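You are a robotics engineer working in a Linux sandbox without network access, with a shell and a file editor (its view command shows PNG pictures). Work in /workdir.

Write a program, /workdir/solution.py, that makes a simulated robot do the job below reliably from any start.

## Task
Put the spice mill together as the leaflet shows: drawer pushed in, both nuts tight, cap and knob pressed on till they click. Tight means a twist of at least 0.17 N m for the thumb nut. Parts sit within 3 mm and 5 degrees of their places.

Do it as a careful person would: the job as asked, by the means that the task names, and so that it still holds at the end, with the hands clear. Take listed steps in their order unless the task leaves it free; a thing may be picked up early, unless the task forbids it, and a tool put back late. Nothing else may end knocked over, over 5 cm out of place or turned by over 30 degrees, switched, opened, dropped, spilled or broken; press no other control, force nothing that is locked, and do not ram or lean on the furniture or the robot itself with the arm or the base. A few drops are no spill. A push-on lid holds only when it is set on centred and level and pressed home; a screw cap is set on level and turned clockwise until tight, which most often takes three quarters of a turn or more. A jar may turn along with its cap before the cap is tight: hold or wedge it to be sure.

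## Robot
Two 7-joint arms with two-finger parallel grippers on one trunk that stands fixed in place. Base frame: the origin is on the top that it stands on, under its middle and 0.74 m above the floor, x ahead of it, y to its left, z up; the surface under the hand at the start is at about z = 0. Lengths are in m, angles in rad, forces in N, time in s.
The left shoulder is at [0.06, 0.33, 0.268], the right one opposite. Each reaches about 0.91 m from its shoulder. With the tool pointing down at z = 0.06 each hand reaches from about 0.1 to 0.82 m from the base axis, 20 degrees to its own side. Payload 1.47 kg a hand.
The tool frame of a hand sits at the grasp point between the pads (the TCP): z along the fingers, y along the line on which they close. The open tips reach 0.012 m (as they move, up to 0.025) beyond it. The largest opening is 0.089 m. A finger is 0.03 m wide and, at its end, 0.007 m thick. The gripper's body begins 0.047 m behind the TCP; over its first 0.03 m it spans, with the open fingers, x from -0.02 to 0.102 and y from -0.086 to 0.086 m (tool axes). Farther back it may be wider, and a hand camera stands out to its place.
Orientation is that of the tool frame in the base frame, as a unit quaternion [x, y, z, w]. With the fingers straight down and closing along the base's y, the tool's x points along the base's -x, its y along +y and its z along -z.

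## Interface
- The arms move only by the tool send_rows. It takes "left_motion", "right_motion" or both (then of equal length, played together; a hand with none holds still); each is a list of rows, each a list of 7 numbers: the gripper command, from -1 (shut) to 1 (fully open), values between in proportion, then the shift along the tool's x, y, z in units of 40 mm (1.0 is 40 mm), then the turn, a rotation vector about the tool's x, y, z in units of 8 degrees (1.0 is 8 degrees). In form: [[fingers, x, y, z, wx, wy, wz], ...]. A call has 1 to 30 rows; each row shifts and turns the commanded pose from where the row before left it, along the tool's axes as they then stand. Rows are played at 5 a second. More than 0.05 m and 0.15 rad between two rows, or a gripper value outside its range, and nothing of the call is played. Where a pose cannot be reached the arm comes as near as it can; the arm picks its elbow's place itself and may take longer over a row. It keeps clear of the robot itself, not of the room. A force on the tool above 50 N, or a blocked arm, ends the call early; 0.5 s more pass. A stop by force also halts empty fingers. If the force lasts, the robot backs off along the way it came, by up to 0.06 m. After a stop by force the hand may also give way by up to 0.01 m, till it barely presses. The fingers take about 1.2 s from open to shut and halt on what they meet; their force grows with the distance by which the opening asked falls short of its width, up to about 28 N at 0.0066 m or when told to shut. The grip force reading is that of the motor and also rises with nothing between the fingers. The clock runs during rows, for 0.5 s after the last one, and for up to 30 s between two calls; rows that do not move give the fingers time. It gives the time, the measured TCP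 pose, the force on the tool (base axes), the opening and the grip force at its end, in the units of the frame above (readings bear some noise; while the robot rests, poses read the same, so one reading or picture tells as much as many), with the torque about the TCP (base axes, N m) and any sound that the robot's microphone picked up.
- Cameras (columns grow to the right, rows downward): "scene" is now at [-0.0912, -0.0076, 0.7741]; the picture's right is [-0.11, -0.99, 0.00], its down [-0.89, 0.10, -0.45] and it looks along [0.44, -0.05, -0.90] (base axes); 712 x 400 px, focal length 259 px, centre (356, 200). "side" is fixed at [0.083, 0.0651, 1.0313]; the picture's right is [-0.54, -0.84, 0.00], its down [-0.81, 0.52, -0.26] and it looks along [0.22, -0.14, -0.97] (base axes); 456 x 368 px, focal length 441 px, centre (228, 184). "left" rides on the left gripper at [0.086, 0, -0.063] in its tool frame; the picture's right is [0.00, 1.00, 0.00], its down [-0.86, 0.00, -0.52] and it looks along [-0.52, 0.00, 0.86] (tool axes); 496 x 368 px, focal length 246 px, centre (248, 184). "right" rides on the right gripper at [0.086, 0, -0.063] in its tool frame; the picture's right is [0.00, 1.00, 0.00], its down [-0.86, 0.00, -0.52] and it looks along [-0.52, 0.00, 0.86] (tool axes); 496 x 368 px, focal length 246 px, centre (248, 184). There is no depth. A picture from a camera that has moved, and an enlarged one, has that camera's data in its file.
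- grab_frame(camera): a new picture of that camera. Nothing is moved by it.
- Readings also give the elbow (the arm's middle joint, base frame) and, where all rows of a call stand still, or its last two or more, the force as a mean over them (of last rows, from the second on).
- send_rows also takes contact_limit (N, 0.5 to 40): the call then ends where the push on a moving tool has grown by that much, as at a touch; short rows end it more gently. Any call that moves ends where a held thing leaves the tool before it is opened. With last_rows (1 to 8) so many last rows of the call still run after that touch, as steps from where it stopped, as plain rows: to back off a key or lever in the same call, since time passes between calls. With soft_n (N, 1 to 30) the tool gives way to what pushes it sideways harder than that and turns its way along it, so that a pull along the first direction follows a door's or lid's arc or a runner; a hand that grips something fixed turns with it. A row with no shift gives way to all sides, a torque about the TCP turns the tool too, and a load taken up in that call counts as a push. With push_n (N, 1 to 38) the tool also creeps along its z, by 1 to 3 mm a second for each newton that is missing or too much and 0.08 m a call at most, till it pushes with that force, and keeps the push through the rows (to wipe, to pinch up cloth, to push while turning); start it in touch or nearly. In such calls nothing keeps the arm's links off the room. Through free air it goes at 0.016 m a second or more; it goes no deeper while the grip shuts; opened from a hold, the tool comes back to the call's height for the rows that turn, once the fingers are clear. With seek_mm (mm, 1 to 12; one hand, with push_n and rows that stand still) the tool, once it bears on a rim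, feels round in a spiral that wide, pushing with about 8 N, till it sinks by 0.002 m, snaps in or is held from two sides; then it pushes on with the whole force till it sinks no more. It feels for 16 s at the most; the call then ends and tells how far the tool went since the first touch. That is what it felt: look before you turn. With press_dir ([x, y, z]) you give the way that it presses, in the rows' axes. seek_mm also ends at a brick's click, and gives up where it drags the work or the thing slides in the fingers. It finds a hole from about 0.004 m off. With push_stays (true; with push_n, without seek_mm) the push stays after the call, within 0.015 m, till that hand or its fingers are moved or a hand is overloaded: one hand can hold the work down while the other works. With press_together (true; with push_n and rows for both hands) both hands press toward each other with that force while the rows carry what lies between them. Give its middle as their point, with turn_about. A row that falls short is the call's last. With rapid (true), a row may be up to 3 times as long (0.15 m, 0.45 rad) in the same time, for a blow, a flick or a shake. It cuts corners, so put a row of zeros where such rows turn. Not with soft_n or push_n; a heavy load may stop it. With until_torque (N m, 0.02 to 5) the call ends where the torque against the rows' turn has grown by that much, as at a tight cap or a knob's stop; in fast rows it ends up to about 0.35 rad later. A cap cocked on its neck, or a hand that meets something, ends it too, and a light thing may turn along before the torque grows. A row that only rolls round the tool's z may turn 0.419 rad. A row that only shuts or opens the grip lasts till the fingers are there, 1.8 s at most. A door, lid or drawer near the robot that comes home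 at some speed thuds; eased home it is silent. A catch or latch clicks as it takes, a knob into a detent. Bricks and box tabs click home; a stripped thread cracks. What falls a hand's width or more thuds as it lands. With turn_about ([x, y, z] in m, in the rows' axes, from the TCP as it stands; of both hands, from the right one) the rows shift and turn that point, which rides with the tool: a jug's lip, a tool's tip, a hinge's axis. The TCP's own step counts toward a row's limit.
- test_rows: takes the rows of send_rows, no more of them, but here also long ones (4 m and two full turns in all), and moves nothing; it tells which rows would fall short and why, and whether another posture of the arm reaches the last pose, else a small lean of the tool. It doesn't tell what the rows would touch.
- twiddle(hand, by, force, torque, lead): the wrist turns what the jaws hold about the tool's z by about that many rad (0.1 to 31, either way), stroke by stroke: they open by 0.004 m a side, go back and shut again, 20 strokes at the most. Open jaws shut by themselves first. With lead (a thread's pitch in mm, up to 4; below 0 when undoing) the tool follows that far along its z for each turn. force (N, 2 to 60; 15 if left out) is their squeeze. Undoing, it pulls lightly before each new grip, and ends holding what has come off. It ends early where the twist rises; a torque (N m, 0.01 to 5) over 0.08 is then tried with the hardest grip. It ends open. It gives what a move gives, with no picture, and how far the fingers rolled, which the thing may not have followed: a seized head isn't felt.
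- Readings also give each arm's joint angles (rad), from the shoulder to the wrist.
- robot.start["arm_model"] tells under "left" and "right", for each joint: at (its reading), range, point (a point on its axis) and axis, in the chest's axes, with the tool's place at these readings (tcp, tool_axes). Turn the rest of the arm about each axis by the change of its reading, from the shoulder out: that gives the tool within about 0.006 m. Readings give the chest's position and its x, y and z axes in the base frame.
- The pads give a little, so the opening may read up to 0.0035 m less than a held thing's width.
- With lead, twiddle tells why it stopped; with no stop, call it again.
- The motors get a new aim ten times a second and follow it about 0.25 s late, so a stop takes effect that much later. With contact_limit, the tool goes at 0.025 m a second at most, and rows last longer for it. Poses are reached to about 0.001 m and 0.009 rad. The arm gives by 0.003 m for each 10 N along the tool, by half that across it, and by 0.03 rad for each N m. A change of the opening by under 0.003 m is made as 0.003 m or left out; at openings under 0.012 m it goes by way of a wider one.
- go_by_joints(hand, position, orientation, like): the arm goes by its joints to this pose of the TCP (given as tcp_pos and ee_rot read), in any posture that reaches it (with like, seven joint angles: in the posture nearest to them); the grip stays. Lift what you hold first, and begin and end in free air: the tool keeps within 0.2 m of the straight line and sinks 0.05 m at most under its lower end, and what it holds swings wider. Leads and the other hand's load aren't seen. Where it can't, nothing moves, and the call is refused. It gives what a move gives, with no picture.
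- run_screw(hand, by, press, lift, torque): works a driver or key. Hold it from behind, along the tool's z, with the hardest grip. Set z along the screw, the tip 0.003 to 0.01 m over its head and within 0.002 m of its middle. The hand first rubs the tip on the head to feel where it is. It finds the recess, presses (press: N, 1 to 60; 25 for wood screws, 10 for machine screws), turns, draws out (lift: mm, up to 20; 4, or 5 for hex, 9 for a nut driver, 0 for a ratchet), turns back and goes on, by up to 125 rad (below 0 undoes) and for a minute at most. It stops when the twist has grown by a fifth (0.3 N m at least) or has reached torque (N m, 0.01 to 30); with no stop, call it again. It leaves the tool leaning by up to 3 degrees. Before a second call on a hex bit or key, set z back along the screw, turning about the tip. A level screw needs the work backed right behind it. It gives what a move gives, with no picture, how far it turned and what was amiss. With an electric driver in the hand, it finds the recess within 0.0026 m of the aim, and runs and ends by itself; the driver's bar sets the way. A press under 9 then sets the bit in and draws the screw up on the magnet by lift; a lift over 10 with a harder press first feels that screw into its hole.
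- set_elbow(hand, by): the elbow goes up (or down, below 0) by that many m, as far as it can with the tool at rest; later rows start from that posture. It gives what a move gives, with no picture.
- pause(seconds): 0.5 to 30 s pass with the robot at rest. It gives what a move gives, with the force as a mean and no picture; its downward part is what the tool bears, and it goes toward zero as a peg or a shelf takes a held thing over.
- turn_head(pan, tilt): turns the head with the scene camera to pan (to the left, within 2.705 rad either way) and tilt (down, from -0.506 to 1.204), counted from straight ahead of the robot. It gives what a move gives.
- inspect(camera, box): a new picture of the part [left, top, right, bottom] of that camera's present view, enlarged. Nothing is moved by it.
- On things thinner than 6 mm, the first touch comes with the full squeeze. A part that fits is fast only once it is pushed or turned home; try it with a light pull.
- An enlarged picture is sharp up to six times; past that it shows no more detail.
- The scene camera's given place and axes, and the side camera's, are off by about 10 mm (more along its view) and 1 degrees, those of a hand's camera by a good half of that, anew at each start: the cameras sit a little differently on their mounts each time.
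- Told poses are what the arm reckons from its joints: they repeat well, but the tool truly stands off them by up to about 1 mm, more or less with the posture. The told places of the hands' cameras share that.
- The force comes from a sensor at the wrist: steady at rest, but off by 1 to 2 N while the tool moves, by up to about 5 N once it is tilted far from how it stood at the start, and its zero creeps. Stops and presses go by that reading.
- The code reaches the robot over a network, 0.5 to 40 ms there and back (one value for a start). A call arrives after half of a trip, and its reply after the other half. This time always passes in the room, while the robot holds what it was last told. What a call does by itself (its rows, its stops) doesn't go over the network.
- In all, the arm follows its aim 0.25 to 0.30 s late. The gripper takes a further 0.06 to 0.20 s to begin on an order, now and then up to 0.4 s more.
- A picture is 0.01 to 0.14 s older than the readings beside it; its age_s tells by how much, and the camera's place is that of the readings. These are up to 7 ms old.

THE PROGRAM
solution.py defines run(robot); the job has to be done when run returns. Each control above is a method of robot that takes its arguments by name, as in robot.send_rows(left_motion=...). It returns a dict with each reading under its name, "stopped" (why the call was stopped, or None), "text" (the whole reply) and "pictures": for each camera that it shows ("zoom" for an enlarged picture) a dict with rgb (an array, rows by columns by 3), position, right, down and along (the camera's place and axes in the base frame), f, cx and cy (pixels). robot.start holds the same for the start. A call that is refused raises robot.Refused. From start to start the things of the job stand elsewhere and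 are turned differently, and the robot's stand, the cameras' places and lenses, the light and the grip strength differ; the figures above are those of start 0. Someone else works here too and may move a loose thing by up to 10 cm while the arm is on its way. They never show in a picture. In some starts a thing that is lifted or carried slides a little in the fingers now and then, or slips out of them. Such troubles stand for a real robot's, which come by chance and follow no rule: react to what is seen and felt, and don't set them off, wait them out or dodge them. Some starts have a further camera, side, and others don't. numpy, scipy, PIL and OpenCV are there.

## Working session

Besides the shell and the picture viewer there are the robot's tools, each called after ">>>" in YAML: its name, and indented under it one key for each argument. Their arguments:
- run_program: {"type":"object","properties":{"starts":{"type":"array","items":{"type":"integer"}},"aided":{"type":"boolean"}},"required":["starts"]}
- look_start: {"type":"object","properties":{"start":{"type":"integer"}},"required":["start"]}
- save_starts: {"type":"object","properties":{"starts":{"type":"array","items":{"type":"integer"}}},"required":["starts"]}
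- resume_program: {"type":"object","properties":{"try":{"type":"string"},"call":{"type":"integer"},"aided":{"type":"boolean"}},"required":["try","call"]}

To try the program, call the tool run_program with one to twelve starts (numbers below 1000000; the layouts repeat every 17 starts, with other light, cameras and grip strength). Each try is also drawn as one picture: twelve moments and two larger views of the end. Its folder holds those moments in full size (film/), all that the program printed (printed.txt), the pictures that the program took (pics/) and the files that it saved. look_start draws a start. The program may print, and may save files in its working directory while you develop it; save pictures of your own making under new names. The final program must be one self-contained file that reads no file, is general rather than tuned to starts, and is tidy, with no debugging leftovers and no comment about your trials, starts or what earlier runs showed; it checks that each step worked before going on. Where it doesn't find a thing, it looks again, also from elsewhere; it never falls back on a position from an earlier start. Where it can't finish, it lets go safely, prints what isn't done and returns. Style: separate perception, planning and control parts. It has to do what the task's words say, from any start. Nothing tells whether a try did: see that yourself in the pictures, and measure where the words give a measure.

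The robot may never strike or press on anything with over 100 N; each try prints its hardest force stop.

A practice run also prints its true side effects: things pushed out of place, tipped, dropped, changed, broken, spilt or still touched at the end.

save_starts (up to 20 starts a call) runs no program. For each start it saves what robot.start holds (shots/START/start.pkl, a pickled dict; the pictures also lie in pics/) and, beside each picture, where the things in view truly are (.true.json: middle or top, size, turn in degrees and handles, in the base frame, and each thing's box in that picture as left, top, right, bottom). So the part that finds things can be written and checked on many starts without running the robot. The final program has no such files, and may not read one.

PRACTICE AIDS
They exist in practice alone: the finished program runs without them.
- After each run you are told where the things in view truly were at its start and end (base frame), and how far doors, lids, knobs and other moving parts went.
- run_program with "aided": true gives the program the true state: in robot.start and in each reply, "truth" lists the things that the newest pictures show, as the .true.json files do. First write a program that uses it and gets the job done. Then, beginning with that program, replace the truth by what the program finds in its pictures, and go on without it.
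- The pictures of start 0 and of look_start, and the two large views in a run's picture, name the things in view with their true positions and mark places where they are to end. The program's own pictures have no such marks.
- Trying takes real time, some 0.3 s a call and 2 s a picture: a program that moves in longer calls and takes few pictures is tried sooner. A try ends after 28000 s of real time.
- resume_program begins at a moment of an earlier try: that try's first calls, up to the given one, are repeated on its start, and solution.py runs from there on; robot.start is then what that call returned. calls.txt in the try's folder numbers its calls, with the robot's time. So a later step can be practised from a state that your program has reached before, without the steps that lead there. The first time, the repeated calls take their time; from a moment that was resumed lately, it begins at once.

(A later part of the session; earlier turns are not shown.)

```bash
cd /workdir; cat runs/004_start0/printed.txt | head -50; ls runs/004_start0/pics; cat > dev/mont.py <<'EOF'
import sys
from PIL import Image, ImageDraw
def mont(files,out,cols=3,w=520):
    ims=[Image.open(f).convert('RGB') for f in files]
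    ims=[i.resize((w,int(i.height*w/i.width)),Image.LANCZOS) for i in ims]
    h=max(i.height for i in ims); rows=(len(ims)+cols-1)//cols
    M=Image.new('RGB',(cols*w,rows*h))
    for k,i in enumerate(ims):
        M.paste(i,((k%cols)*w,(k//cols)*h)); ImageDraw.Draw(M).text(((k%cols)*w+3,(k//cols)*h+3),'/'.join(files[k].split('/')[-3::2]),fill=(255,255,0))
    M.save(out)
if __name__=='__main__':
    mont(sys.argv[4:],sys.argv[1],int(sys.argv[2]),int(sys.argv[3]))
EOF
python3 dev/mont.py pics/m.png 2 712 runs/004_start0/pics/00[3-8]_zoom.png
```

```text
left move [0.38 0.32 0.31] err [-0.1  1.4  0.1] [ 0.23 -0.    0.  ] F [ 0.1  0.1 -0.3] q [0.459, -0.581, -0.33, 2.302, -0.178, 1.4, -2.929] t 1.8
left move [0.3025 0.122  0.1791] err [-0.1 -1.  -1. ] [-0.64 -0.02 -0.18] F [-0.4 -0.6 -0.5] q [0.531, -0.777, 0.44, 2.946, -0.22, 0.593, -2.068] t 5.1
zoom [163, 123, 330, 246] 2.97 times; it has an f, cx and cy of its own
left move [0.3777 0.122  0.2266] err [-0.1  0.2 -0.2] [0.23 0.   0.46] F [0.1 0.2 0. ] q [0.559, -0.298, 0.019, 2.353, 0.009, 1.086, -2.58] t 6.6
zoom [165, 122, 331, 245] 2.99 times; it has an f, cx and cy of its own
left move [0.4482 0.122  0.2716] err [ 0.6 -0.5  1.3] [ 0.09 -0.13  0.14] F [0.2 0.3 0.8] q [0.475, 0.229, -0.093, 1.611, 0.187, 1.721, -2.773] t 8.0
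zoom [177, 130, 320, 236] 3.47 times; it has an f, cx and cy of its own
left move [0.2575 0.277  0.15  ] err [ 27.3 -23.2  17.8] [-0.08  8.1   0.14] F [-0.2 -0.3 -0.3] q [0.586, -1.328, -0.154, 3.164, -0.419, 0.99, -2.442] t 10.2
zoom [218, 129, 320, 204] 4.86 times; it has an f, cx and cy of its own
left move [0.3327 0.277  0.1846] err [0.4 0.3 0.6] [-0.11  0.34 -0.11] F [-0.1 -0.1 -0.1] q [0.661, -0.7, -0.436, 2.716, -0.309, 1.105, -2.677] t 11.4
zoom [196, 146, 298, 222] 4.84 times; it has an f, cx and cy of its own
left move [0.4032 0.277  0.2296] err [-0.4  0.2  0.3] [-0.11 -0.24 -0.03] F [0.5 0.1 1. ] q [0.794, -0.049, -0.665, 2.056, 0.026, 1.567, -3.011] t 12.8
zoom [203, 150, 291, 216] 5.58 times; it has an f, cx and cy of its own
left move [0.1015 0.194  0.1501] err [36.7  9.5  9.7] [-0.06  6.81 -0.22] F [-0.3 -0.4 -0.1] q [1.766, -1.555, -0.007, 3.159, -0.419, 1.62, -1.374] t 15.3
zoom [126, 91, 349, 256] 2.22 times; it has an f, cx and cy of its own
left move [0.1767 0.194  0.1976] err [0.1 0.3 0.6] [-0.11  0.46  0.11] F [-0.1  0.1 -0.2] q [1.604, -1.353, -0.546, 2.876, -0.525, 1.583, -1.677] t 16.8
zoom [145, 109, 349, 260] 2.43 times; it has an f, cx and cy of its own
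left move [0.2472 0.194  0.2426] err [ 0.5  0.  -0.5] [ 0.26 -0.24  0.41] F [0.5 0.2 1. ] q [1.772, -1.107, -0.974, 2.424, -0.412, 1.717, -1.92] t 18.2
zoom [160, 117, 337, 248] 2.80 times; it has an f, cx and cy of its own
left move [0.38 0.32 0.31] err [-1.2  0.8  1.5] [-0.34  0.11 -0.23] F [-0.2 -0.1  0. ] q [1.583, -1.22, -0.82, 2.213, -0.808, 1.888, -2.218] t 19.8
right move [ 0.2742 -0.03    0.1727] err [ 34.  -63.5  29. ] [ 0.19  6.57 -0.17] F [ 0.3 -0.1  0.2] q [-0.581, -1.868, 1.047, 2.646, 1.278, 1.651, 3.061] t 22.0
zoom [187, 60, 444, 251] 1.93 times; it has an f, cx and cy of its own
right move [ 0.342  -0.03    0.2125] err [-33.9 -63.4 -10.6] [  0.12 -24.24  -0.12] F [ 0.4 -0.1  0.1] q [-0.581, -1.864, 1.047, 2.644, 1.278, 1.653, 3.06] t 22.9
zoom [186, 60, 443, 251] 1.93 times; it has an f, cx and cy of its own
right move [ 0.3622 -0.154   0.15  ] err [-12.1  12.5  11.7] [-0.11  1.51  0.03] F [0.3 0.  0. ] q [-0.515, -1.765, 1.262, 2.806, 1.433, 1.349, 2.96] t 24.1
zoom [199, 131, 272, 186] 6.69 times; it has an f, cx and cy of its own
right move [ 0.43   -0.154   0.1585] err [-77.   12.5   3.3] [  0.   -28.96   0.  ] F [ 0.2 -0.1  0. ] q [-0.536, -1.752, 1.257, 2.796, 1.433, 1.351, 2.95] t 24.9
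zoom [199, 131, 273, 185] 6.70 times; it has an f, cx and cy of its own
right move [ 0.3052 -0.314   0.15  ] err [ 45.6 167.4  11.8] [-0.11  1.98  0.03] F [ 0.2  0.  -0.1] q [-0.525, -1.754, 1.253, 2.813, 1.428, 1.351, 2.943] t 25.8
zoom [0, 69, 142, 192] 2.99 times; it has an f, cx and cy of its own
right move [ 0.373  -0.314   0.1675] err [-20.5 156.7  -5.7] [ -0.12 -26.93   0.  ] F [ 0.4 -0.1  0.1] q [-0.559, -1.691, 1.223, 2.812, 1.393, 1.339, 2.899] t 26.6
zoom [0, 73, 155, 196] 2.99 times; it has an f, cx and cy of its own
right move [ 0.1012 -0.291   0.15  ] err [250.2 132.7  11.9] [-0.11  4.01  0.03] F [ 0.2 -0.2  0.1] q [-0.553, -1.693, 1.223, 2.817, 1.391, 1.34, 2.899] t 27.4
Traceback (most recent call last):
  File "solution.py", line 64, in run
    Rr.move(p,R); Rr.zoom(P,half)
                  ~~~~~~~^^^^^^^^
  File "solution.py", line 45, in zoom
    r=s.robot.inspect(camera=cam,box=box); print('zoom',box,r['text'].replace('\n',' | ')[:100]); return r['pictures']['zoom']
Refused: -233 is not a number from 0 to 368
000_left.json
000_left.png
000_right.json
000_right.png
000_scene.json
000_scene.png
000_side.json
000_side.png
003_zoom.json
003_zoom.png
004_zoom.json
004_zoom.png
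005_zoom.json
005_zoom.png
006_zoom.json
006_zoom.png
007_zoom.json
007_zoom.png
008_zoom.json
008_zoom.png
011_zoom.json
011_zoom.png
013_zoom.json
013_zoom.png
015_zoom.json
015_zoom.png
018_zoom.json
018_zoom.png
020_zoom.json
020_zoom.png
022_zoom.json
022_zoom.png
025_zoom.json
025_zoom.png
027_zoom.json
027_zoom.png
029_zoom.json
029_zoom.png
033_zoom.json
033_zoom.png
035_zoom.json
035_zoom.png
037_zoom.json
037_zoom.png
039_zoom.json
039_zoom.png
041_zoom.json
041_zoom.png
043_zoom.json
043_zoom.png
```

View /workdir/pics/m.png

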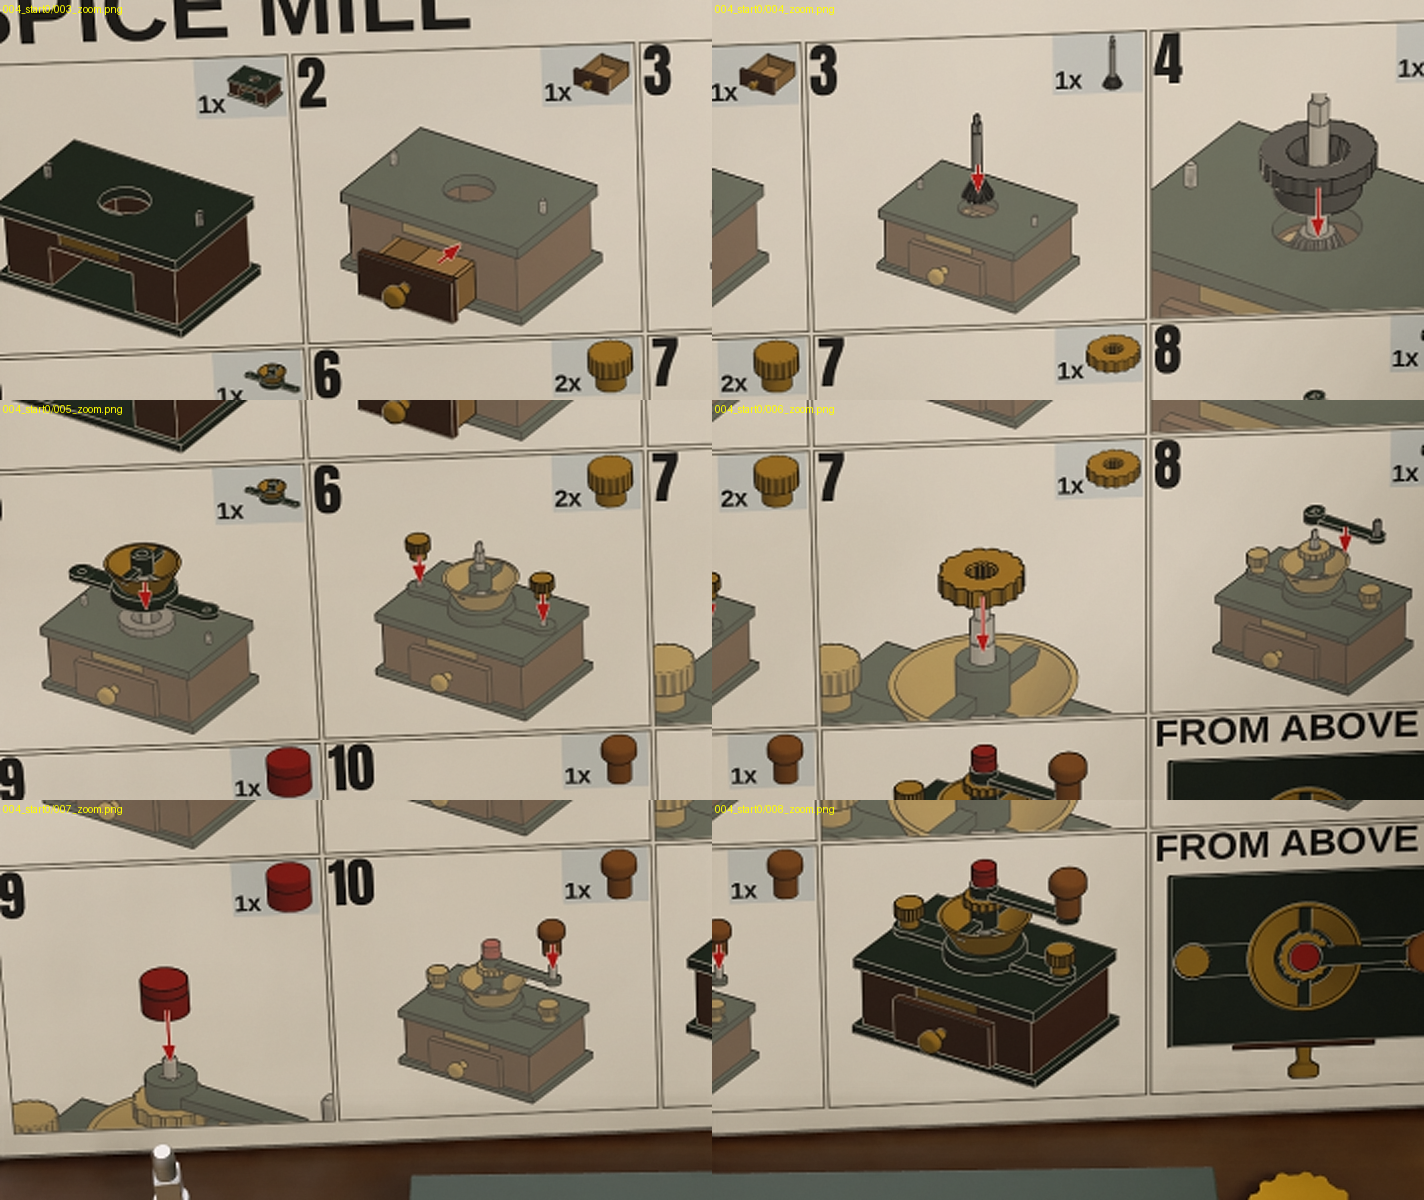

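```bash
cd /workdir; python3 dev/mont.py pics/m.png 3 496 runs/004_start0/pics/0{11,13,15,18,20,22,25,27,29}_zoom.png
```

```text
(no output)
```

View /workdir/pics/m.png

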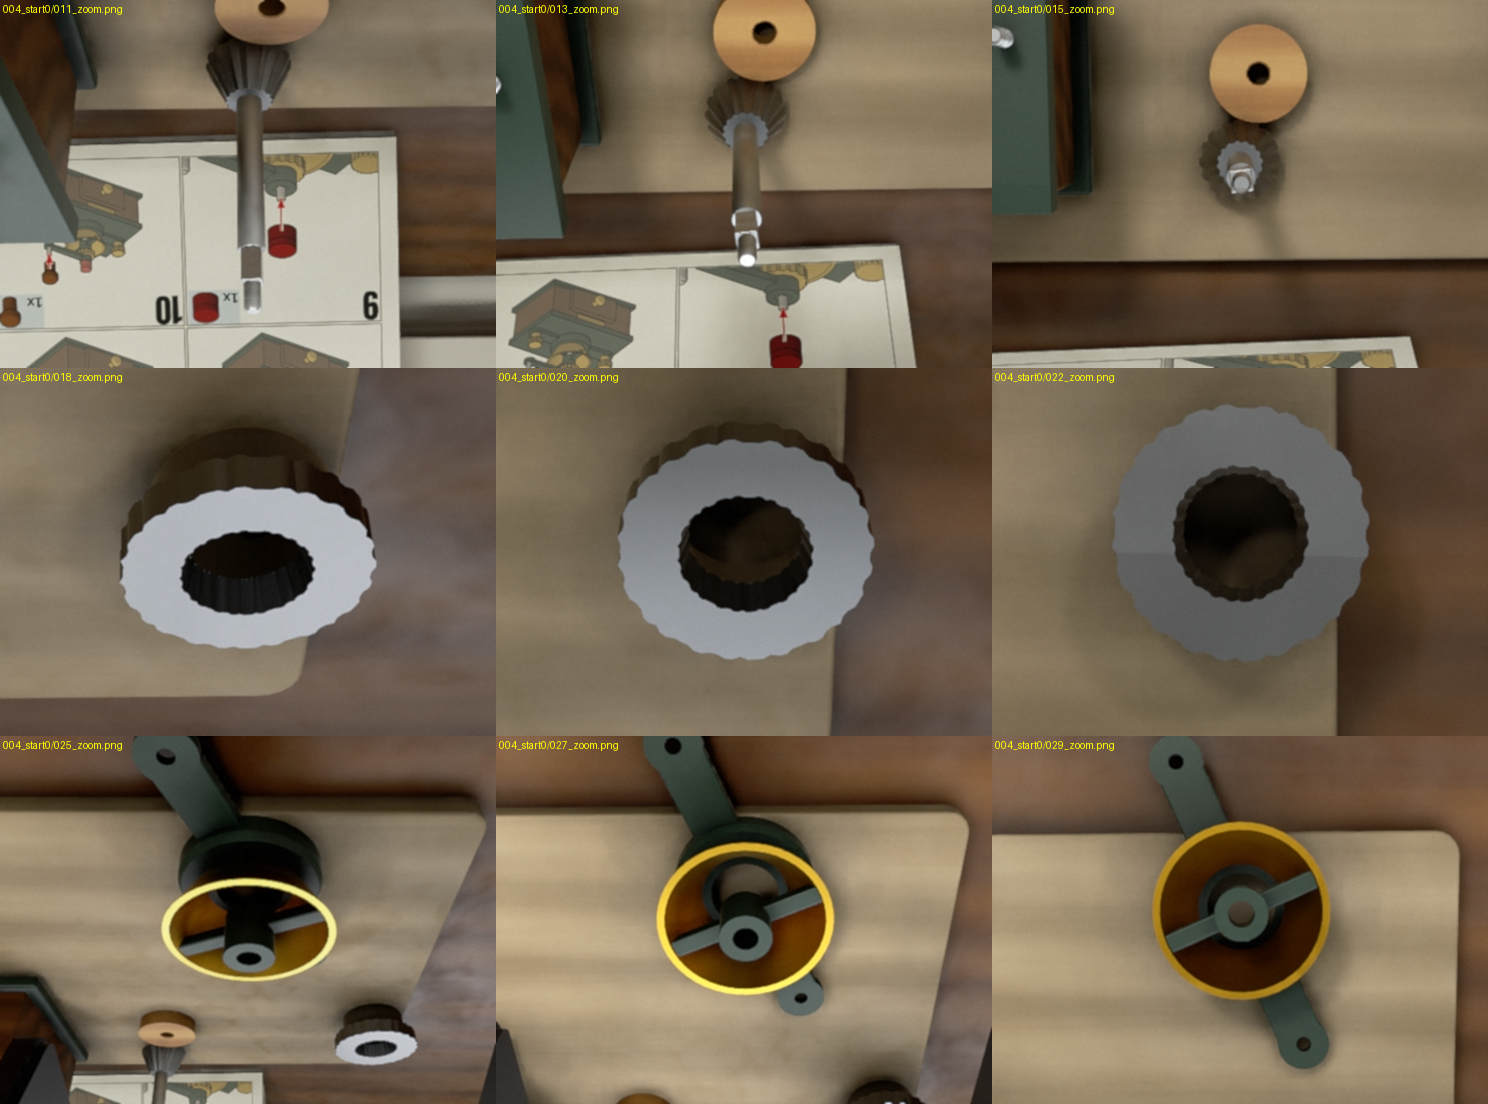

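```bash
cd /workdir; python3 dev/mont.py pics/m.png 3 520 shots/{1,2,3,5,7,8,9,13,15}/pics/000_side.png; python3 - <<'EOF'
import pickle
for s in range(17):
    d=pickle.load(open(f'shots/{s}/start.pkl','rb'))
    print(s,d['left_tcp_pos'],d['left_ee_rot'],d['left_joint angles'],d['right_tcp_pos'],d['right_joint angles'],d['chest position'],d['head pan, tilt'],{k:(v['rgb'].shape[:2],v['f']) for k,v in d['pictures'].items()})
EOF
```

```text
0 [0.3838, 0.0782, 0.3119] [0.0, 1.0, 0.0, -0.001] [0.651, -0.234, 0.009, 2.044, 0.002, 1.332, -2.482] [0.4337, -0.3297, 0.3124] [-0.81, -0.471, 0.651, 2.145, 0.284, 1.389, 2.875] [0.0, 0.0003, 0.2681] [-0.11, 1.108] {'scene': ((400, 712), 259.4), 'right': ((368, 496), 245.9), 'left': ((368, 496), 245.9), 'side': ((368, 456), 441.4)}
1 [0.3504, 0.1754, 0.3298] [-0.001, 1.0, 0.0, 0.0] [1.079, -0.578, -0.435, 2.218, -0.234, 1.459, -2.407] [0.3832, -0.0782, 0.3237] [0.759, -0.237, -0.086, 2.014, -0.021, 1.363, -2.463] [-0.0, 0.0, 0.268] [-0.04, 1.059] {'scene': ((400, 712), 314.4), 'right': ((368, 496), 245.9), 'left': ((368, 496), 245.9), 'side': ((368, 456), 467.8)}
2 [0.3776, 0.1054, 0.3353] [-0.001, 1.0, 0.0, -0.001] [0.805, -0.307, -0.161, 2.042, -0.047, 1.405, -2.478] [0.3326, -0.2069, 0.36] [1.051, -0.677, -0.412, 2.19, -0.253, 1.587, -2.423] [-0.0001, 0.0, 0.268] [-0.211, 1.182] {'scene': ((400, 712), 327.7), 'right': ((368, 496), 245.9), 'left': ((368, 496), 245.9), 'side': ((368, 456), 499.9)}
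3 [0.3849, 0.2572, 0.3148] [-0.001, 1.0, 0.0, 0.0] [0.89, -0.588, -0.504, 2.251, -0.274, 1.426, -2.641] [0.3874, -0.0553, 0.2997] [0.621, -0.175, 0.07, 2.023, 0.012, 1.295, -2.456] [0.0001, 0.0001, 0.2681] [-0.18, 1.159] {'scene': ((400, 712), 258.1), 'right': ((368, 496), 245.9), 'left': ((368, 496), 245.9), 'side': ((368, 456), 505.5)}
4 [0.3676, 0.1353, 0.3278] [-0.001, 1.0, 0.001, -0.001] [1.068, -0.429, -0.403, 2.133, -0.166, 1.41, -2.414] [0.3564, -0.1621, 0.3323] [1.037, -0.518, -0.396, 2.183, -0.194, 1.445, -2.429] [0.0001, 0.0001, 0.2679] [-0.12, 1.059] {'scene': ((400, 712), 251.1), 'right': ((368, 496), 245.9), 'left': ((368, 496), 245.9), 'side': ((368, 456), 448.7)}
5 [0.3466, 0.1825, 0.3698] [-0.001, 1.0, 0.0, 0.0] [1.063, -0.576, -0.407, 2.107, -0.218, 1.574, -2.424] [0.3632, -0.1474, 0.3135] [1.089, -0.48, -0.435, 2.204, -0.199, 1.381, -2.405] [-0.0002, -0.0001, 0.2681] [-0.119, 1.08] {'scene': ((400, 712), 328.5), 'right': ((368, 496), 245.9), 'left': ((368, 496), 245.9), 'side': ((368, 456), 467.9)}
6 [0.38, 0.2641, 0.3441] [0.0, 1.0, 0.0, 0.001] [1.131, -0.696, -0.632, 2.168, -0.389, 1.566, -2.52] [0.527, -0.085, 0.3506] [0.075, 0.199, 0.471, 1.468, -0.091, 1.497, -2.597] [-0.0001, -0.0001, 0.268] [-0.031, 1.075] {'scene': ((400, 712), 331.8), 'right': ((368, 496), 245.9), 'left': ((368, 496), 245.9), 'side': ((368, 456), 421.5)}
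7 [0.3663, 0.2832, 0.3063] [0.0, 1.0, 0.0, 0.0] [1.363, -0.969, -0.766, 2.292, -0.609, 1.642, -2.328] [0.3785, -0.099, 0.3525] [0.833, -0.29, -0.173, 1.977, -0.049, 1.45, -2.47] [-0.0001, -0.0001, 0.268] [-0.017, 1.108] {'scene': ((400, 712), 293.3), 'right': ((368, 496), 245.9), 'left': ((368, 496), 245.9), 'side': ((368, 456), 423.2)}
8 [0.4002, 0.2313, 0.3017] [0.0, 1.0, -0.001, 0.0] [0.937, -0.504, -0.524, 2.234, -0.248, 1.36, -2.62] [0.3881, -0.0527, 0.3029] [0.628, -0.168, 0.068, 2.005, 0.012, 1.304, -2.45] [-0.0, 0.0002, 0.2683] [0.002, 1.023] {'scene': ((400, 712), 244.6), 'right': ((368, 496), 245.9), 'left': ((368, 496), 245.9), 'side': ((368, 456), 450.7)}
9 [0.3877, 0.253, 0.3236] [0.0, 1.0, 0.002, 0.0] [1.314, -0.752, -0.747, 2.194, -0.485, 1.555, -2.412] [0.3855, -0.066, 0.3075] [0.661, -0.204, 0.019, 2.03, 0.003, 1.314, -2.463] [0.0001, 0.0, 0.2679] [0.096, 1.079] {'scene': ((400, 712), 330.4), 'right': ((368, 496), 245.9), 'left': ((368, 496), 245.9), 'side': ((368, 456), 463.2)}
10 [0.3199, 0.2257, 0.3854] [0.0, 1.0, 0.0, 0.0] [1.14, -0.752, -0.445, 2.136, -0.302, 1.702, -2.377] [0.4624, -0.02, 0.3842] [0.473, 0.133, 0.204, 1.436, -0.026, 1.576, -2.466] [0.0003, 0.0001, 0.268] [0.082, 1.086] {'scene': ((400, 712), 305.0), 'right': ((368, 496), 245.9), 'left': ((368, 496), 245.9), 'side': ((368, 456), 347.9)}
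11 [0.3442, 0.1869, 0.338] [0.0, 1.0, 0.0, 0.0] [0.895, -0.578, -0.311, 2.222, -0.168, 1.478, -2.494] [0.3888, -0.054, 0.3003] [0.607, -0.171, 0.084, 2.016, 0.016, 1.295, -2.454] [-0.0001, 0.0001, 0.2679] [0.19, 1.07] {'scene': ((400, 712), 248.0), 'right': ((368, 496), 245.9), 'left': ((368, 496), 245.9), 'side': ((368, 456), 470.3)}
12 [0.3985, 0.235, 0.3335] [0.0, 1.0, 0.0, 0.0] [0.805, -0.48, -0.41, 2.15, -0.187, 1.438, -2.681] [0.434, -0.3301, 0.3335] [1.604, -1.03, -0.932, 2.018, -0.789, 1.81, -2.379] [0.0001, 0.0001, 0.2679] [-0.223, 1.112] {'scene': ((400, 712), 247.8), 'right': ((368, 496), 245.9), 'left': ((368, 496), 245.9), 'side': ((368, 456), 417.2)}
13 [0.3303, 0.2104, 0.3769] [0.0, 1.0, 0.0, 0.0] [0.927, -0.648, -0.33, 2.143, -0.195, 1.618, -2.491] [0.3644, -0.1434, 0.31] [0.953, -0.442, -0.326, 2.208, -0.141, 1.358, -2.456] [-0.0002, -0.0, 0.2681] [-0.094, 1.056] {'scene': ((400, 712), 276.9), 'right': ((368, 496), 245.9), 'left': ((368, 496), 245.9), 'side': ((368, 456), 450.3)}
14 [0.3544, 0.1664, 0.338] [-0.001, 1.0, -0.001, 0.001] [1.061, -0.539, -0.414, 2.176, -0.209, 1.466, -2.417] [0.3801, -0.0949, 0.366] [0.813, -0.271, -0.15, 1.923, -0.042, 1.487, -2.47] [0.0001, 0.0, 0.2681] [0.01, 1.058] {'scene': ((400, 712), 281.7), 'right': ((368, 496), 245.9), 'left': ((368, 496), 245.9), 'side': ((368, 456), 415.5)}
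15 [0.4621, 0.0247, 0.333] [0.0, 1.0, -0.001, 0.001] [0.391, 0.091, 0.274, 1.635, -0.024, 1.415, -2.473] [0.5495, -0.3297, 0.3321] [1.929, -0.848, -1.297, 1.637, -0.819, 1.728, -2.55] [0.0001, -0.0001, 0.2681] [-0.201, 1.129] {'scene': ((400, 712), 320.0), 'right': ((368, 496), 245.9), 'left': ((368, 496), 245.9), 'side': ((368, 456), 385.1)}
16 [0.4067, 0.2207, 0.3177] [-0.001, 1.0, 0.0, 0.001] [1.45, -0.679, -0.833, 2.142, -0.487, 1.506, -2.365] [0.3771, -0.1061, 0.3016] [0.826, -0.314, -0.182, 2.143, -0.059, 1.309, -2.475] [-0.0001, 0.0, 0.268] [-0.038, 1.093] {'scene': ((400, 712), 309.7), 'right': ((368, 496), 245.9), 'left': ((368, 496), 245.9), 'side': ((368, 456), 505.5)}
```

View /workdir/pics/m.png

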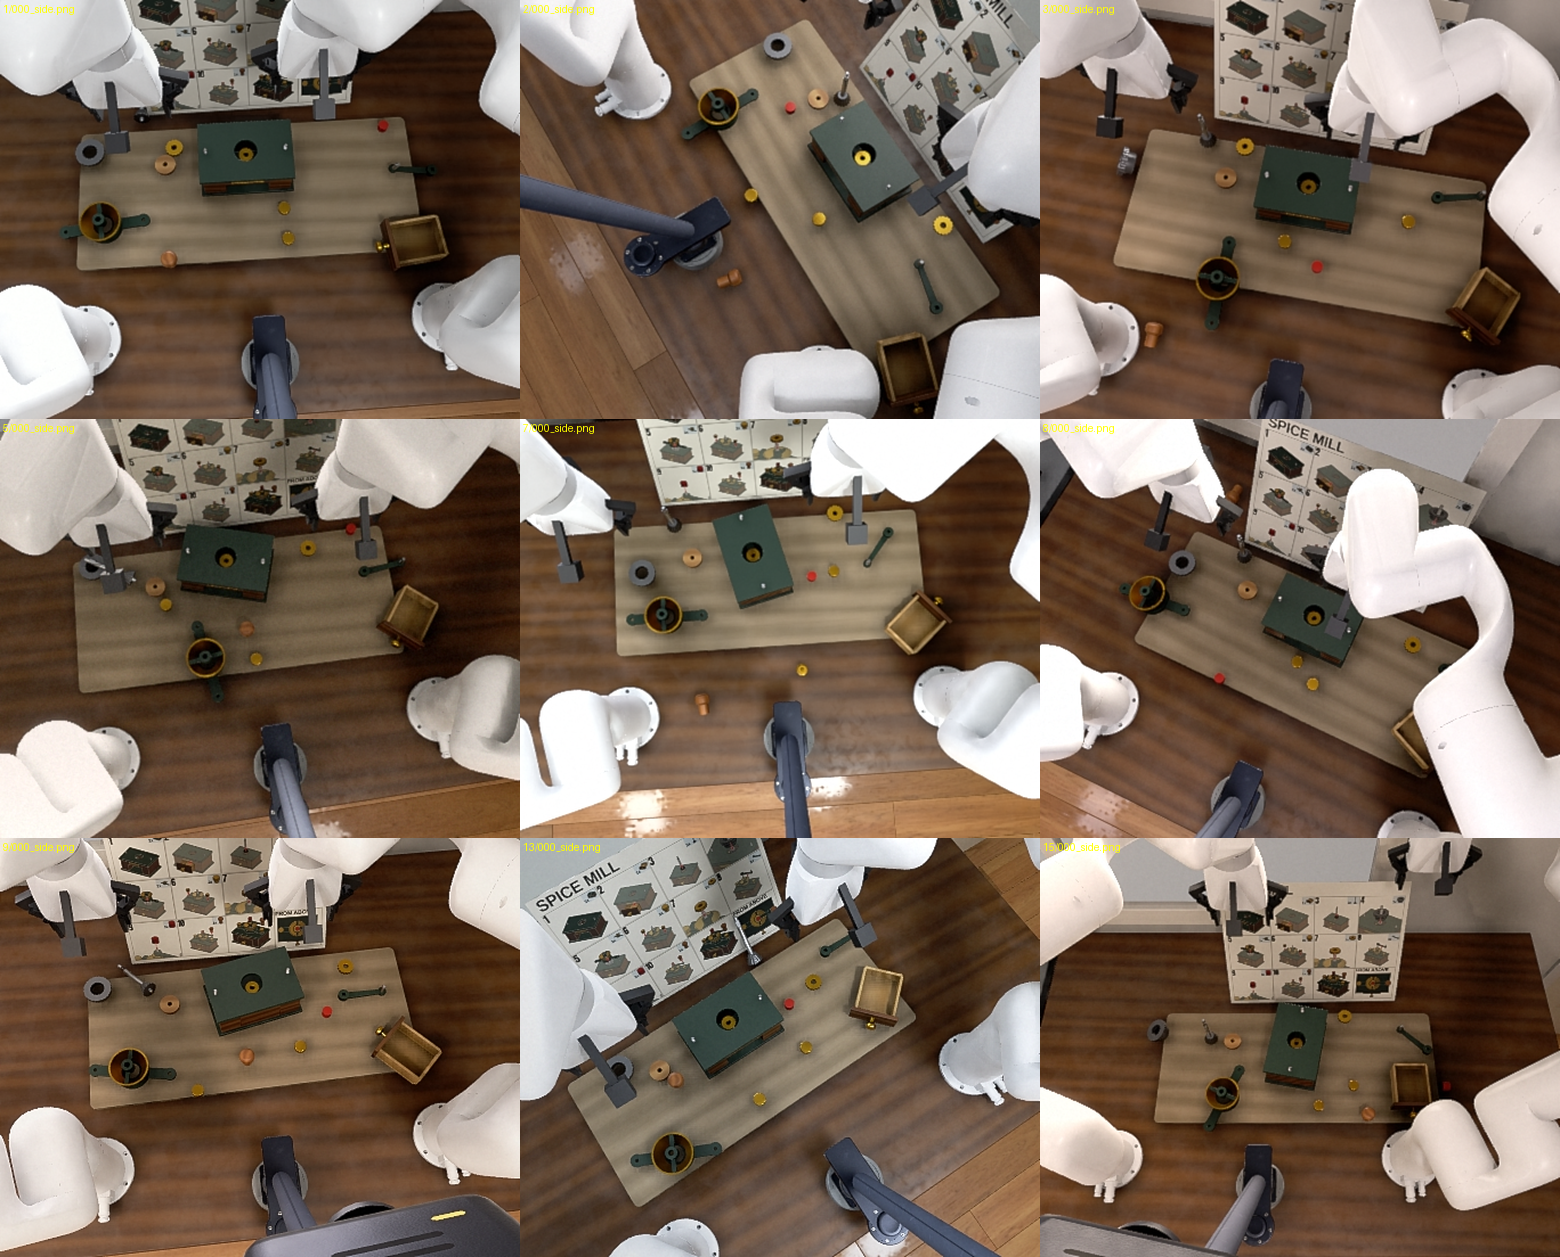

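```bash
cd /workdir/dev; cat > base1.py <<'EOF'
import numpy as np, json, time, pickle
from scipy.spatial.transform import Rotation as Rot
CAM_P=np.array([0.086,0,-0.063])
def rotv(v):
    a=np.sqrt(v[0]**2+v[1]**2+v[2]**2)
    if a<1e-12: return np.eye(3)
    x,y,z=np.asarray(v)/a; K=np.array([[0,-z,y],[z,0,-x],[-y,x,0]])
    return np.eye(3)+np.sin(a)*K+(1-np.cos(a))*K@K
def logR(R): return Rot.from_matrix(R).as_rotvec()
def down(az=0.0, pitch=0.0):
    """camera towards azimuth az; pitch>0 : fingers point away from the camera side (camera goes up)"""
    return rotv([0,0,az])@np.diag([1.0,-1.0,-1.0])@rotv([0,pitch,0])
class Kin:
    def __init__(s,m,chest):
        s.at=np.array(m['at']); s.lim=np.array(m['range']); s.pt=np.array(m['point'])+chest; s.ax=np.array(m['axis']); s.ax/=np.linalg.norm(s.ax,axis=1)[:,None]
        s.tcp=np.array(m['tcp'])+chest; U,_,V=np.linalg.svd(np.array(m['tool_axes']).T); s.R0=U@V
    def fk(s,q):
        R=np.eye(3); t=np.zeros(3); P=[];A=[]
        for i in range(7):
            P.append(R@s.pt[i]+t); A.append(R@s.ax[i])
            Ri=rotv(s.ax[i]*(q[i]-s.at[i])); t=t+R@(s.pt[i]-Ri@s.pt[i]); R=R@Ri
        return R@s.tcp+t,R@s.R0,np.array(P),np.array(A)
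    def ik(s,p,R,q0,bias=0.3,n=60):
        q=np.array(q0,float)
        for it in range(n):
            pp,RR,P,A=s.fk(q); e=np.r_[p-pp,0.3*logR(R@RR.T)]
            J=np.vstack([np.cross(A,pp-P).T,0.3*A.T]); Ji=J.T@np.linalg.inv(J@J.T+1e-5*np.eye(6))
            g=np.zeros(7); g[2]=-q[2]*bias
            dq=Ji@e+(np.eye(7)-Ji@J)@g
            m=np.abs(dq).max()
            q=np.clip(q+dq*min(1,0.3/max(m,1e-9)),s.lim[:,0]+0.03,s.lim[:,1]-0.03)
            if m<1e-3: break
        pp,RR,_,_=s.fk(q)
        return q,np.linalg.norm(p-pp)+0.3*np.linalg.norm(logR(R@RR.T))
    def solve(s,p,R):
        best=None
        az=np.arctan2(p[1]-s.pt[0][1],p[0]-s.pt[0][0])*s.ax[0][2]
        for q7 in (0,2,-2):
            q,e=s.ik(p,R,[az,-0.3,0,2.0,0,1.3,q7])
            if e<1e-3: return q,e
            if best is None or e<best[1]: best=(q,e)
        return best
class Arm:
    def __init__(s,robot,side):
        s.robot=robot; s.side=side; s.read(robot.start); s.g=1.0 if s.op>0.085 else -1.0
        s.kin=Kin(pickle.load(open('/workdir/shots/0/start.pkl','rb'))['arm_model'][side],np.array([0,0,0.268]))
    def read(s,r):
        s.r=r; s.p=np.array(r[s.side+'_tcp_pos']); s.R=Rot.from_quat(r[s.side+'_ee_rot']).as_matrix()
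        s.F=np.array(r[s.side+'_force']); s.M=np.array(r[s.side+'_moment']); s.op=r[s.side+'_opening']; s.q=r[s.side+'_joint angles']
        return r
    def rows(s,p,R,step=0.045,astep=0.14):
        rv=logR(s.R.T@R); d=np.array(p)-s.p
        n=max(1,int(np.ceil(max(np.linalg.norm(d)/step,np.linalg.norm(rv)/astep))))
        out=[];Rk=s.R
        for k in range(n):
            out.append([s.g,*(Rk.T@d/n/0.04),*(rv/n/np.radians(8))]); Rk=Rk@rotv(rv/n)
        return [[float(x) for x in r] for r in out]
    def send(s,rows,**k):
        return s.read(s.robot.send_rows(**{s.side+'_motion':rows},**k))
    def rep(s,tag,p,R):
        print(s.side,tag,np.round(p,4),'err',np.round((s.p-p)*1000,1),np.round(np.degrees(logR(R.T@s.R)),2),'F',s.F,'M',s.M,'op',s.op,'q',s.q,'t',s.r['time'],s.r['stopped'] or '',{k:v for k,v in s.r.items() if 'sound' in k or 'hear' in k} or '')
    def move(s,p,R=None,step=0.045,astep=0.14,settle=0,**k):
        R=s.R if R is None else R; p=np.array(p,float)
        rows=s.rows(p,R,step,astep)+[[s.g,0,0,0,0,0,0]]*settle
        for i in range(0,len(rows),30):
            r=s.send(rows[i:i+30],**k)
            if r['stopped']: break
        s.rep('move',p,R)
        return r
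    def go(s,p,R):
        p=np.array(p,float); q,e=s.kin.solve(p,R)
        if e>1e-3: print('no ik',p,e,q); return None
        try: r=s.read(s.robot.go_by_joints(hand=s.side,position=[float(x) for x in p],orientation=[float(x) for x in Rot.from_matrix(R).as_quat()],like=[float(x) for x in q]))
        except s.robot.Refused as ex: print('refused',p,np.round(q,2),ex); return None
        s.rep('go '+str(np.round(q,2)),p,R); return r
    def grip(s,w,n=1):
        s.g=float(np.clip(2*w/0.0887-1,-1,1)); r=s.send([[s.g,0,0,0,0,0,0]]*n); print('grip',w,s.op,r[s.side+'_grip_force'],r['time']); return r
    def aim(s,target,dist,az,pitch):
        R=down(az,pitch); al=R@np.array([-0.5165,0,0.8563])
        return np.array(target)-al*dist-R@CAM_P,R
    def zoom(s,P,half):
        C=s.p+s.R@CAM_P; right=s.R@np.array([0,1,0]); dn=s.R@np.array([-0.8563,0,-0.5165]); al=s.R@np.array([-0.5165,0,0.8563])
        d=np.array(P)-C; f=245.9
        u=248+f*d@right/(d@al); v=184+f*d@dn/(d@al); h=f*half/(d@al)
        box=[int(np.clip(u-h*1.35,0,490)),int(np.clip(v-h,0,360)),int(np.clip(u+h*1.35,5,496)),int(np.clip(v+h,5,368))]
        try: r=s.robot.inspect(camera=s.side,box=box)
        except s.robot.Refused as e: print(e); return None
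        return r['pictures']['zoom']
EOF
cat > exp2.py <<'EOF'
def run(robot):
    L=Arm(robot,'left'); Rr=Arm(robot,'right')
    L.go([0.33,0.40,0.31],down(0))
    Rr.go([0.33,-0.33,0.31],down(0))
    D=np.radians
    def shots(A,P,half,views,dist=0.22):
        for az,pitch in views:
            p,R=A.aim(P,dist,D(az),D(pitch))
            hi=p.copy(); hi[2]=max(0.26,p[2])
            if A.p[2]<0.25: A.move([A.p[0],A.p[1],0.26])
            if A.go(hi,R) is None: continue
            A.move(p,R,settle=2); A.zoom(P,half)
    shots(Rr,[0.38,-0.03,0.09],0.08,[(-90,31),(150,0)],0.25)
    shots(Rr,[0.38,-0.03,0.08],0.025,[(-90,31)],0.2)
    shots(Rr,[0.468,-0.154,0.016],0.025,[(-90,31),(-90,0)],0.24)
    shots(Rr,[0.411,-0.314,0.025],0.055,[(-60,31),(-110,-15)])
    shots(Rr,[0.207,-0.291,0.033],0.075,[(0,31),(-20,0),(60,-15)],0.25)
    shots(Rr,[0.256,-0.156,0.023],0.025,[(-70,-25)])
    shots(Rr,[0.204,-0.101,0.032],0.03,[(-50,-25)])
    shots(Rr,[0.165,0.042,0.01],0.025,[(0,0),(90,-10),(-90,-10)],0.24)
EOF
cat base1.py exp2.py > ../solution.py
```

```text
(no output)
```

>>> run_program:
  starts: [0]

```text
start 0: the program ran to its end; ended at 82 s after 58 calls; force stops 0; side effects: none; picture: runs/005_start0/film.png
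truly, at the start (base frame, m): spice mill case middle [0.38, -0.03, 0.058], turned -90.0 degrees; mill drawer middle [0.207, -0.291, 0.033], turned 63.0 degrees; cone spindle middle [0.426, 0.122, 0.067], turned 7.0 degrees; burr ring middle [0.381, 0.277, 0.025], turned 158.0 degrees; mill hopper middle [0.225, 0.194, 0.038], turned -156.0 degrees; setting wheel middle [0.468, -0.154, 0.016], turned 110.0 degrees; mill crank middle [0.411, -0.314, 0.025], turned 159.0 degrees; thumb nut middle [0.287, -0.059, 0.023], turned -139.0 degrees; thumb nut middle [0.256, -0.156, 0.023], turned -143.0 degrees; spindle cap middle [0.165, 0.042, 0.01], turned 95.0 degrees; crank knob middle [0.204, -0.101, 0.032], turned -69.0 degrees; spice mill leaflet middle [0.609, -0.01, 0.133], turned -88.0 degrees; spice mill board middle [0.33, -0.03, 0.011], turned -90.0 degrees
truly, at the end (base frame, m): spice mill case middle [0.38, -0.03, 0.058], turned -90.0 degrees; mill drawer middle [0.207, -0.291, 0.033], turned 63.0 degrees; cone spindle middle [0.426, 0.122, 0.067], turned 7.0 degrees; burr ring middle [0.381, 0.277, 0.025], turned 158.0 degrees; mill hopper middle [0.225, 0.194, 0.038], turned -156.0 degrees; setting wheel middle [0.468, -0.154, 0.016], turned 110.0 degrees; mill crank middle [0.411, -0.314, 0.025], turned 159.0 degrees; thumb nut middle [0.287, -0.059, 0.023], turned -139.0 degrees; thumb nut middle [0.256, -0.156, 0.023], turned -143.0 degrees; spindle cap middle [0.165, 0.042, 0.01], turned 95.0 degrees; crank knob middle [0.204, -0.101, 0.032], turned -69.0 degrees; spice mill board middle [0.33, -0.03, 0.011], turned -90.0 degrees; spice mill leaflet middle [0.609, -0.01, 0.133], turned -88.0 degrees
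] M [ 0.03 -0.01  0.01] op 0.0887 q [0.058, -0.585, 0.031, 2.899, 0.52, 1.016, 0.983] t 60.8  
right move [ 0.2825 -0.229   0.26  ] err [-0.5 -0.1 -0.8] [ 0.28  0.21 -0.06] F [-0.3  0.   0.1] M [ 0.   -0.04 -0.01] op 0.0887 q [0.016, -0.778, 0.009, 2.623, 0.419, 1.456, 1.161] t 62.2  
right go [ 0.35 -0.7  -0.01  2.58  0.41  1.44  1.13] [ 0.2542 -0.1608  0.26  ] err [0.  0.5 0.3] [-0.02  0.31  0.14] F [-0.1  0.3  0.3] M [-0.03 -0.03  0.01] op 0.0887 q [0.365, -0.7, -0.012, 2.573, 0.401, 1.433, 1.143] t 63.4  
right move [ 0.2542 -0.1608  0.134 ] err [-0.9 -0.2 -0.2] [ 0.03 -0.27 -0.19] F [-0.2  0.   0. ] M [ 0.   -0.02  0.  ] op 0.0887 q [0.384, -0.529, 0.009, 2.834, 0.499, 1.037, 0.958] t 65.0  
right move [ 0.2533 -0.161   0.26  ] err [ 0.1  0.6 -0.4] [0.22 0.17 0.06] F [-0.2  0.  -0.2] M [ 0.01 -0.01  0.  ] op 0.0887 q [0.367, -0.707, -0.019, 2.581, 0.405, 1.431, 1.134] t 66.2  
right go [ 1.2  -0.26  0.01  2.22  0.    1.18  1.2 ] [0.203 0.042 0.26 ] err [-0.9  0.5 -0.1] [-0.23  0.11  0.  ] F [-0.7  0.3  0.1] M [-0.03 -0.08  0.02] op 0.0887 q [1.147, -0.255, 0.056, 2.213, 0.012, 1.187, 1.197] t 67.9  
right move [0.203  0.042  0.1525] err [ 0.4 -0.3  0.4] [ 0.11 -0.23  0.11] F [0.3 0.  0. ] M [-0.01  0.04  0.01] op 0.0887 q [1.122, -0.134, 0.077, 2.419, 0.019, 0.857, 1.189] t 69.5  
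right move [0.2034 0.0417 0.26  ] err [-0.5 -0.4  0. ] [ 0.11  0.11 -0.  ] F [-0.2 -0.1  0. ] M [-0.01 -0.04  0.  ] op 0.0887 q [1.103, -0.262, 0.089, 2.22, 0.028, 1.182, 1.18] t 70.7  
right go [ 1.36  0.04 -0.01  1.87 -0.04  1.4  -0.21] [0.165  0.1041 0.26  ] err [-0.   0.3  0.4] [-0.01 -0.06 -0.08] F [-0.1  0.2 -0.1] M [-0.03 -0.01  0.  ] op 0.0887 q [1.208, 0.045, 0.148, 1.868, -0.044, 1.401, -0.204] t 73.1  
right move [0.165  0.1041 0.1438] err [ 0.2 -0.1 -0.8] [ 0.01 -0.06  0.08] F [0.1 0.  0.3] M [0.   0.01 0.  ] op 0.0887 q [1.328, 0.154, 0.023, 2.082, -0.047, 1.079, -0.192] t 74.7  
right move [0.1652 0.104  0.26  ] err [-0.1 -0.7 -0.2] [0. 0. 0.] F [ 0.2 -0.1 -0.1] M [0.   0.02 0.  ] op 0.0887 q [1.306, 0.04, 0.047, 1.876, -0.038, 1.396, -0.204] t 75.9  
right go [ 1.2  -0.65  0.01  2.57  0.08  1.07  2.74] [ 0.165  -0.0201  0.26  ] err [ 0.2 -0.1  0.2] [-0.15 -0.07  0.18] F [0.  0.1 0. ] M [0.   0.   0.01] op 0.0887 q [1.133, -0.653, 0.058, 2.564, 0.119, 1.073, 2.707] t 80.0  
right move [ 0.165  -0.0201  0.1438] err [ 0.8 -0.6 -0.4] [ 0.16 -0.07 -0.01] F [-0.3  0.1 -0.1] M [-0.02 -0.04  0.  ] op 0.0887 q [1.145, -0.492, 0.077, 2.81, 0.154, 0.661, 2.672] t 81.5
```

```bash
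cd /workdir; d=$(ls -d runs/*|tail -1); cut -c1-230 $d/printed.txt | grep -v move | head -40;  python3 dev/mont.py pics/m.png 4 400 $d/pics/*_zoom.png
```

```text
left go [-0.24 -0.69 -0.01  2.4  -0.01  1.43 -0.25] [0.33 0.4  0.31] err [-0.6 -0.1 -0.4] [-0.11  0.11 -0.23] F [0.  0.1 0. ] M [-0.01  0.    0.  ] op 0.0887 q [-0.257, -0.698, 0.002, 2.405, 0.003, 1.431, -0.255] t 3.3  
right go [ 0.   -0.73  0.    2.42  0.    1.45  0.  ] [ 0.33 -0.33  0.31] err [-0.4  0.  -0.1] [ 0.34 -0.23 -0.23] F [0.  0.2 0.1] M [-0.02  0.    0.  ] op 0.0887 q [0.023, -0.724, -0.017, 2.417, -0.007, 1.452, 0.007] t 7.3  
right go [ 0.97  0.34  0.    1.51 -0.3   1.74  2.57] [0.38   0.0108 0.26  ] err [ 0.   0.4 -0.3] [-0.13 -0.16 -0.12] F [0.5 0.3 0.2] M [-0.03  0.05 -0.05] op 0.0887 q [0.935, 0.344, 0.051, 1.511, -0.305, 1.742, 2.574] t 11.0  
right go [ 0.86 -0.16 -0.01  2.12 -0.    1.18 -1.77] [ 0.3427 -0.0084  0.26  ] err [-0.4  0.2  0.1] [-0.06 -0.22 -0.09] F [0.  0.  0.1] M [ 0.   -0.01  0.  ] op 0.0887 q [0.805, -0.157, 0.044, 2.119, 0.005, 1.18, -1.773] t 18.7  
right go [ 0.97  0.34  0.    1.51 -0.3   1.74  2.57] [0.38   0.0109 0.26  ] err [ 0.  -0.  -0.2] [-0.   -0.18  0.  ] F [0.4 0.3 0.4] M [-0.02  0.04 -0.04] op 0.0887 q [0.967, 0.342, 0.012, 1.515, -0.297, 1.738, 2.569] t 26.3  
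right go [ 0.7   0.22  0.    1.7  -0.41  1.59  2.34] [ 0.468  -0.1131  0.26  ] err [-0.7  0.9  0.2] [0.08 0.1  0.02] F [0.4 0.1 0.4] M [ 0.02  0.04 -0.04] op 0.0887 q [0.7, 0.218, 0.005, 1.702, -0.407, 1.593, 2.344] t 30.7  
right go [ 0.32 -0.15  0.01  2.11  0.    1.18  1.9 ] [ 0.468 -0.192  0.26 ] err [ 0.  -0.1  0. ] [-0.16  0.32  0.  ] F [ 0.2 -0.1  0.1] M [0.02 0.02 0.  ] op 0.0887 q [0.311, -0.147, 0.016, 2.107, -0.002, 1.183, 1.899] t 35.6  
right go [ 0.49 -0.55  0.01  2.53 -0.58  1.2   1.77] [ 0.3906 -0.2786  0.26  ] err [ 0.  -0.  -0.2] [ 0.2  -0.22  0.15] F [0.5 0.  0.4] M [ 0.02  0.05 -0.03] op 0.0887 q [0.48, -0.55, 0.012, 2.532, -0.574, 1.199, 1.765] t 39.9  
right go [-0.3  -0.52  0.01  2.45  0.28  1.2   1.53] [ 0.3908 -0.3696  0.26  ] err [ 0.6 -0.1  0.8] [0.09 0.04 0.04] F [ 0.1 -0.2  0. ] M [0.02 0.   0.02] op 0.0887 q [-0.298, -0.515, 0.009, 2.449, 0.284, 1.204, 1.525] t 44.5  
right go [ 0.11 -1.08  0.01  2.72  0.01  1.5   0.47] [ 0.2475 -0.3057  0.26  ] err [0.3 0.6 0.1] [0.06 0.34 0.04] F [0.2 0.  0.2] M [0.01 0.02 0.01] op 0.0887 q [0.103, -1.084, 0.021, 2.719, 0.016, 1.503, 0.461] t 49.4  
right go [ 0.63 -0.71  0.01  2.53 -0.1   1.57 -0.4 ] [ 0.2474 -0.2211  0.26  ] err [ 0.4 -0.1  0.3] [-0.01 -0.14  0.1 ] F [0.2 0.2 0.3] M [-0.03  0.02  0.  ] op 0.0887 q [0.616, -0.709, 0.021, 2.524, -0.093, 1.566, -0.403] t 53.6 
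right go [ 0.04 -0.77 -0.01  2.62  0.41  1.45  1.17] [ 0.2827 -0.2293  0.26  ] err [ 0.3 -0.3  0.6] [-0.05 -0.07  0.06] F [-0.1 -0.2  0. ] M [ 0.02 -0.01 -0.01] op 0.0887 q [0.024, -0.771, -0.002, 2.616, 0.414, 1.456, 1.168] t 59.
right go [ 0.35 -0.7  -0.01  2.58  0.41  1.44  1.13] [ 0.2542 -0.1608  0.26  ] err [0.  0.5 0.3] [-0.02  0.31  0.14] F [-0.1  0.3  0.3] M [-0.03 -0.03  0.01] op 0.0887 q [0.365, -0.7, -0.012, 2.573, 0.401, 1.433, 1.143] t 63.4  
right go [ 1.2  -0.26  0.01  2.22  0.    1.18  1.2 ] [0.203 0.042 0.26 ] err [-0.9  0.5 -0.1] [-0.23  0.11  0.  ] F [-0.7  0.3  0.1] M [-0.03 -0.08  0.02] op 0.0887 q [1.147, -0.255, 0.056, 2.213, 0.012, 1.187, 1.197] t 67.9  
right go [ 1.36  0.04 -0.01  1.87 -0.04  1.4  -0.21] [0.165  0.1041 0.26  ] err [-0.   0.3  0.4] [-0.01 -0.06 -0.08] F [-0.1  0.2 -0.1] M [-0.03 -0.01  0.  ] op 0.0887 q [1.208, 0.045, 0.148, 1.868, -0.044, 1.401, -0.204] t 73.1  
right go [ 1.2  -0.65  0.01  2.57  0.08  1.07  2.74] [ 0.165  -0.0201  0.26  ] err [ 0.2 -0.1  0.2] [-0.15 -0.07  0.18] F [0.  0.1 0. ] M [0.   0.   0.01] op 0.0887 q [1.133, -0.653, 0.058, 2.564, 0.119, 1.073, 2.707] t 80.0  
```

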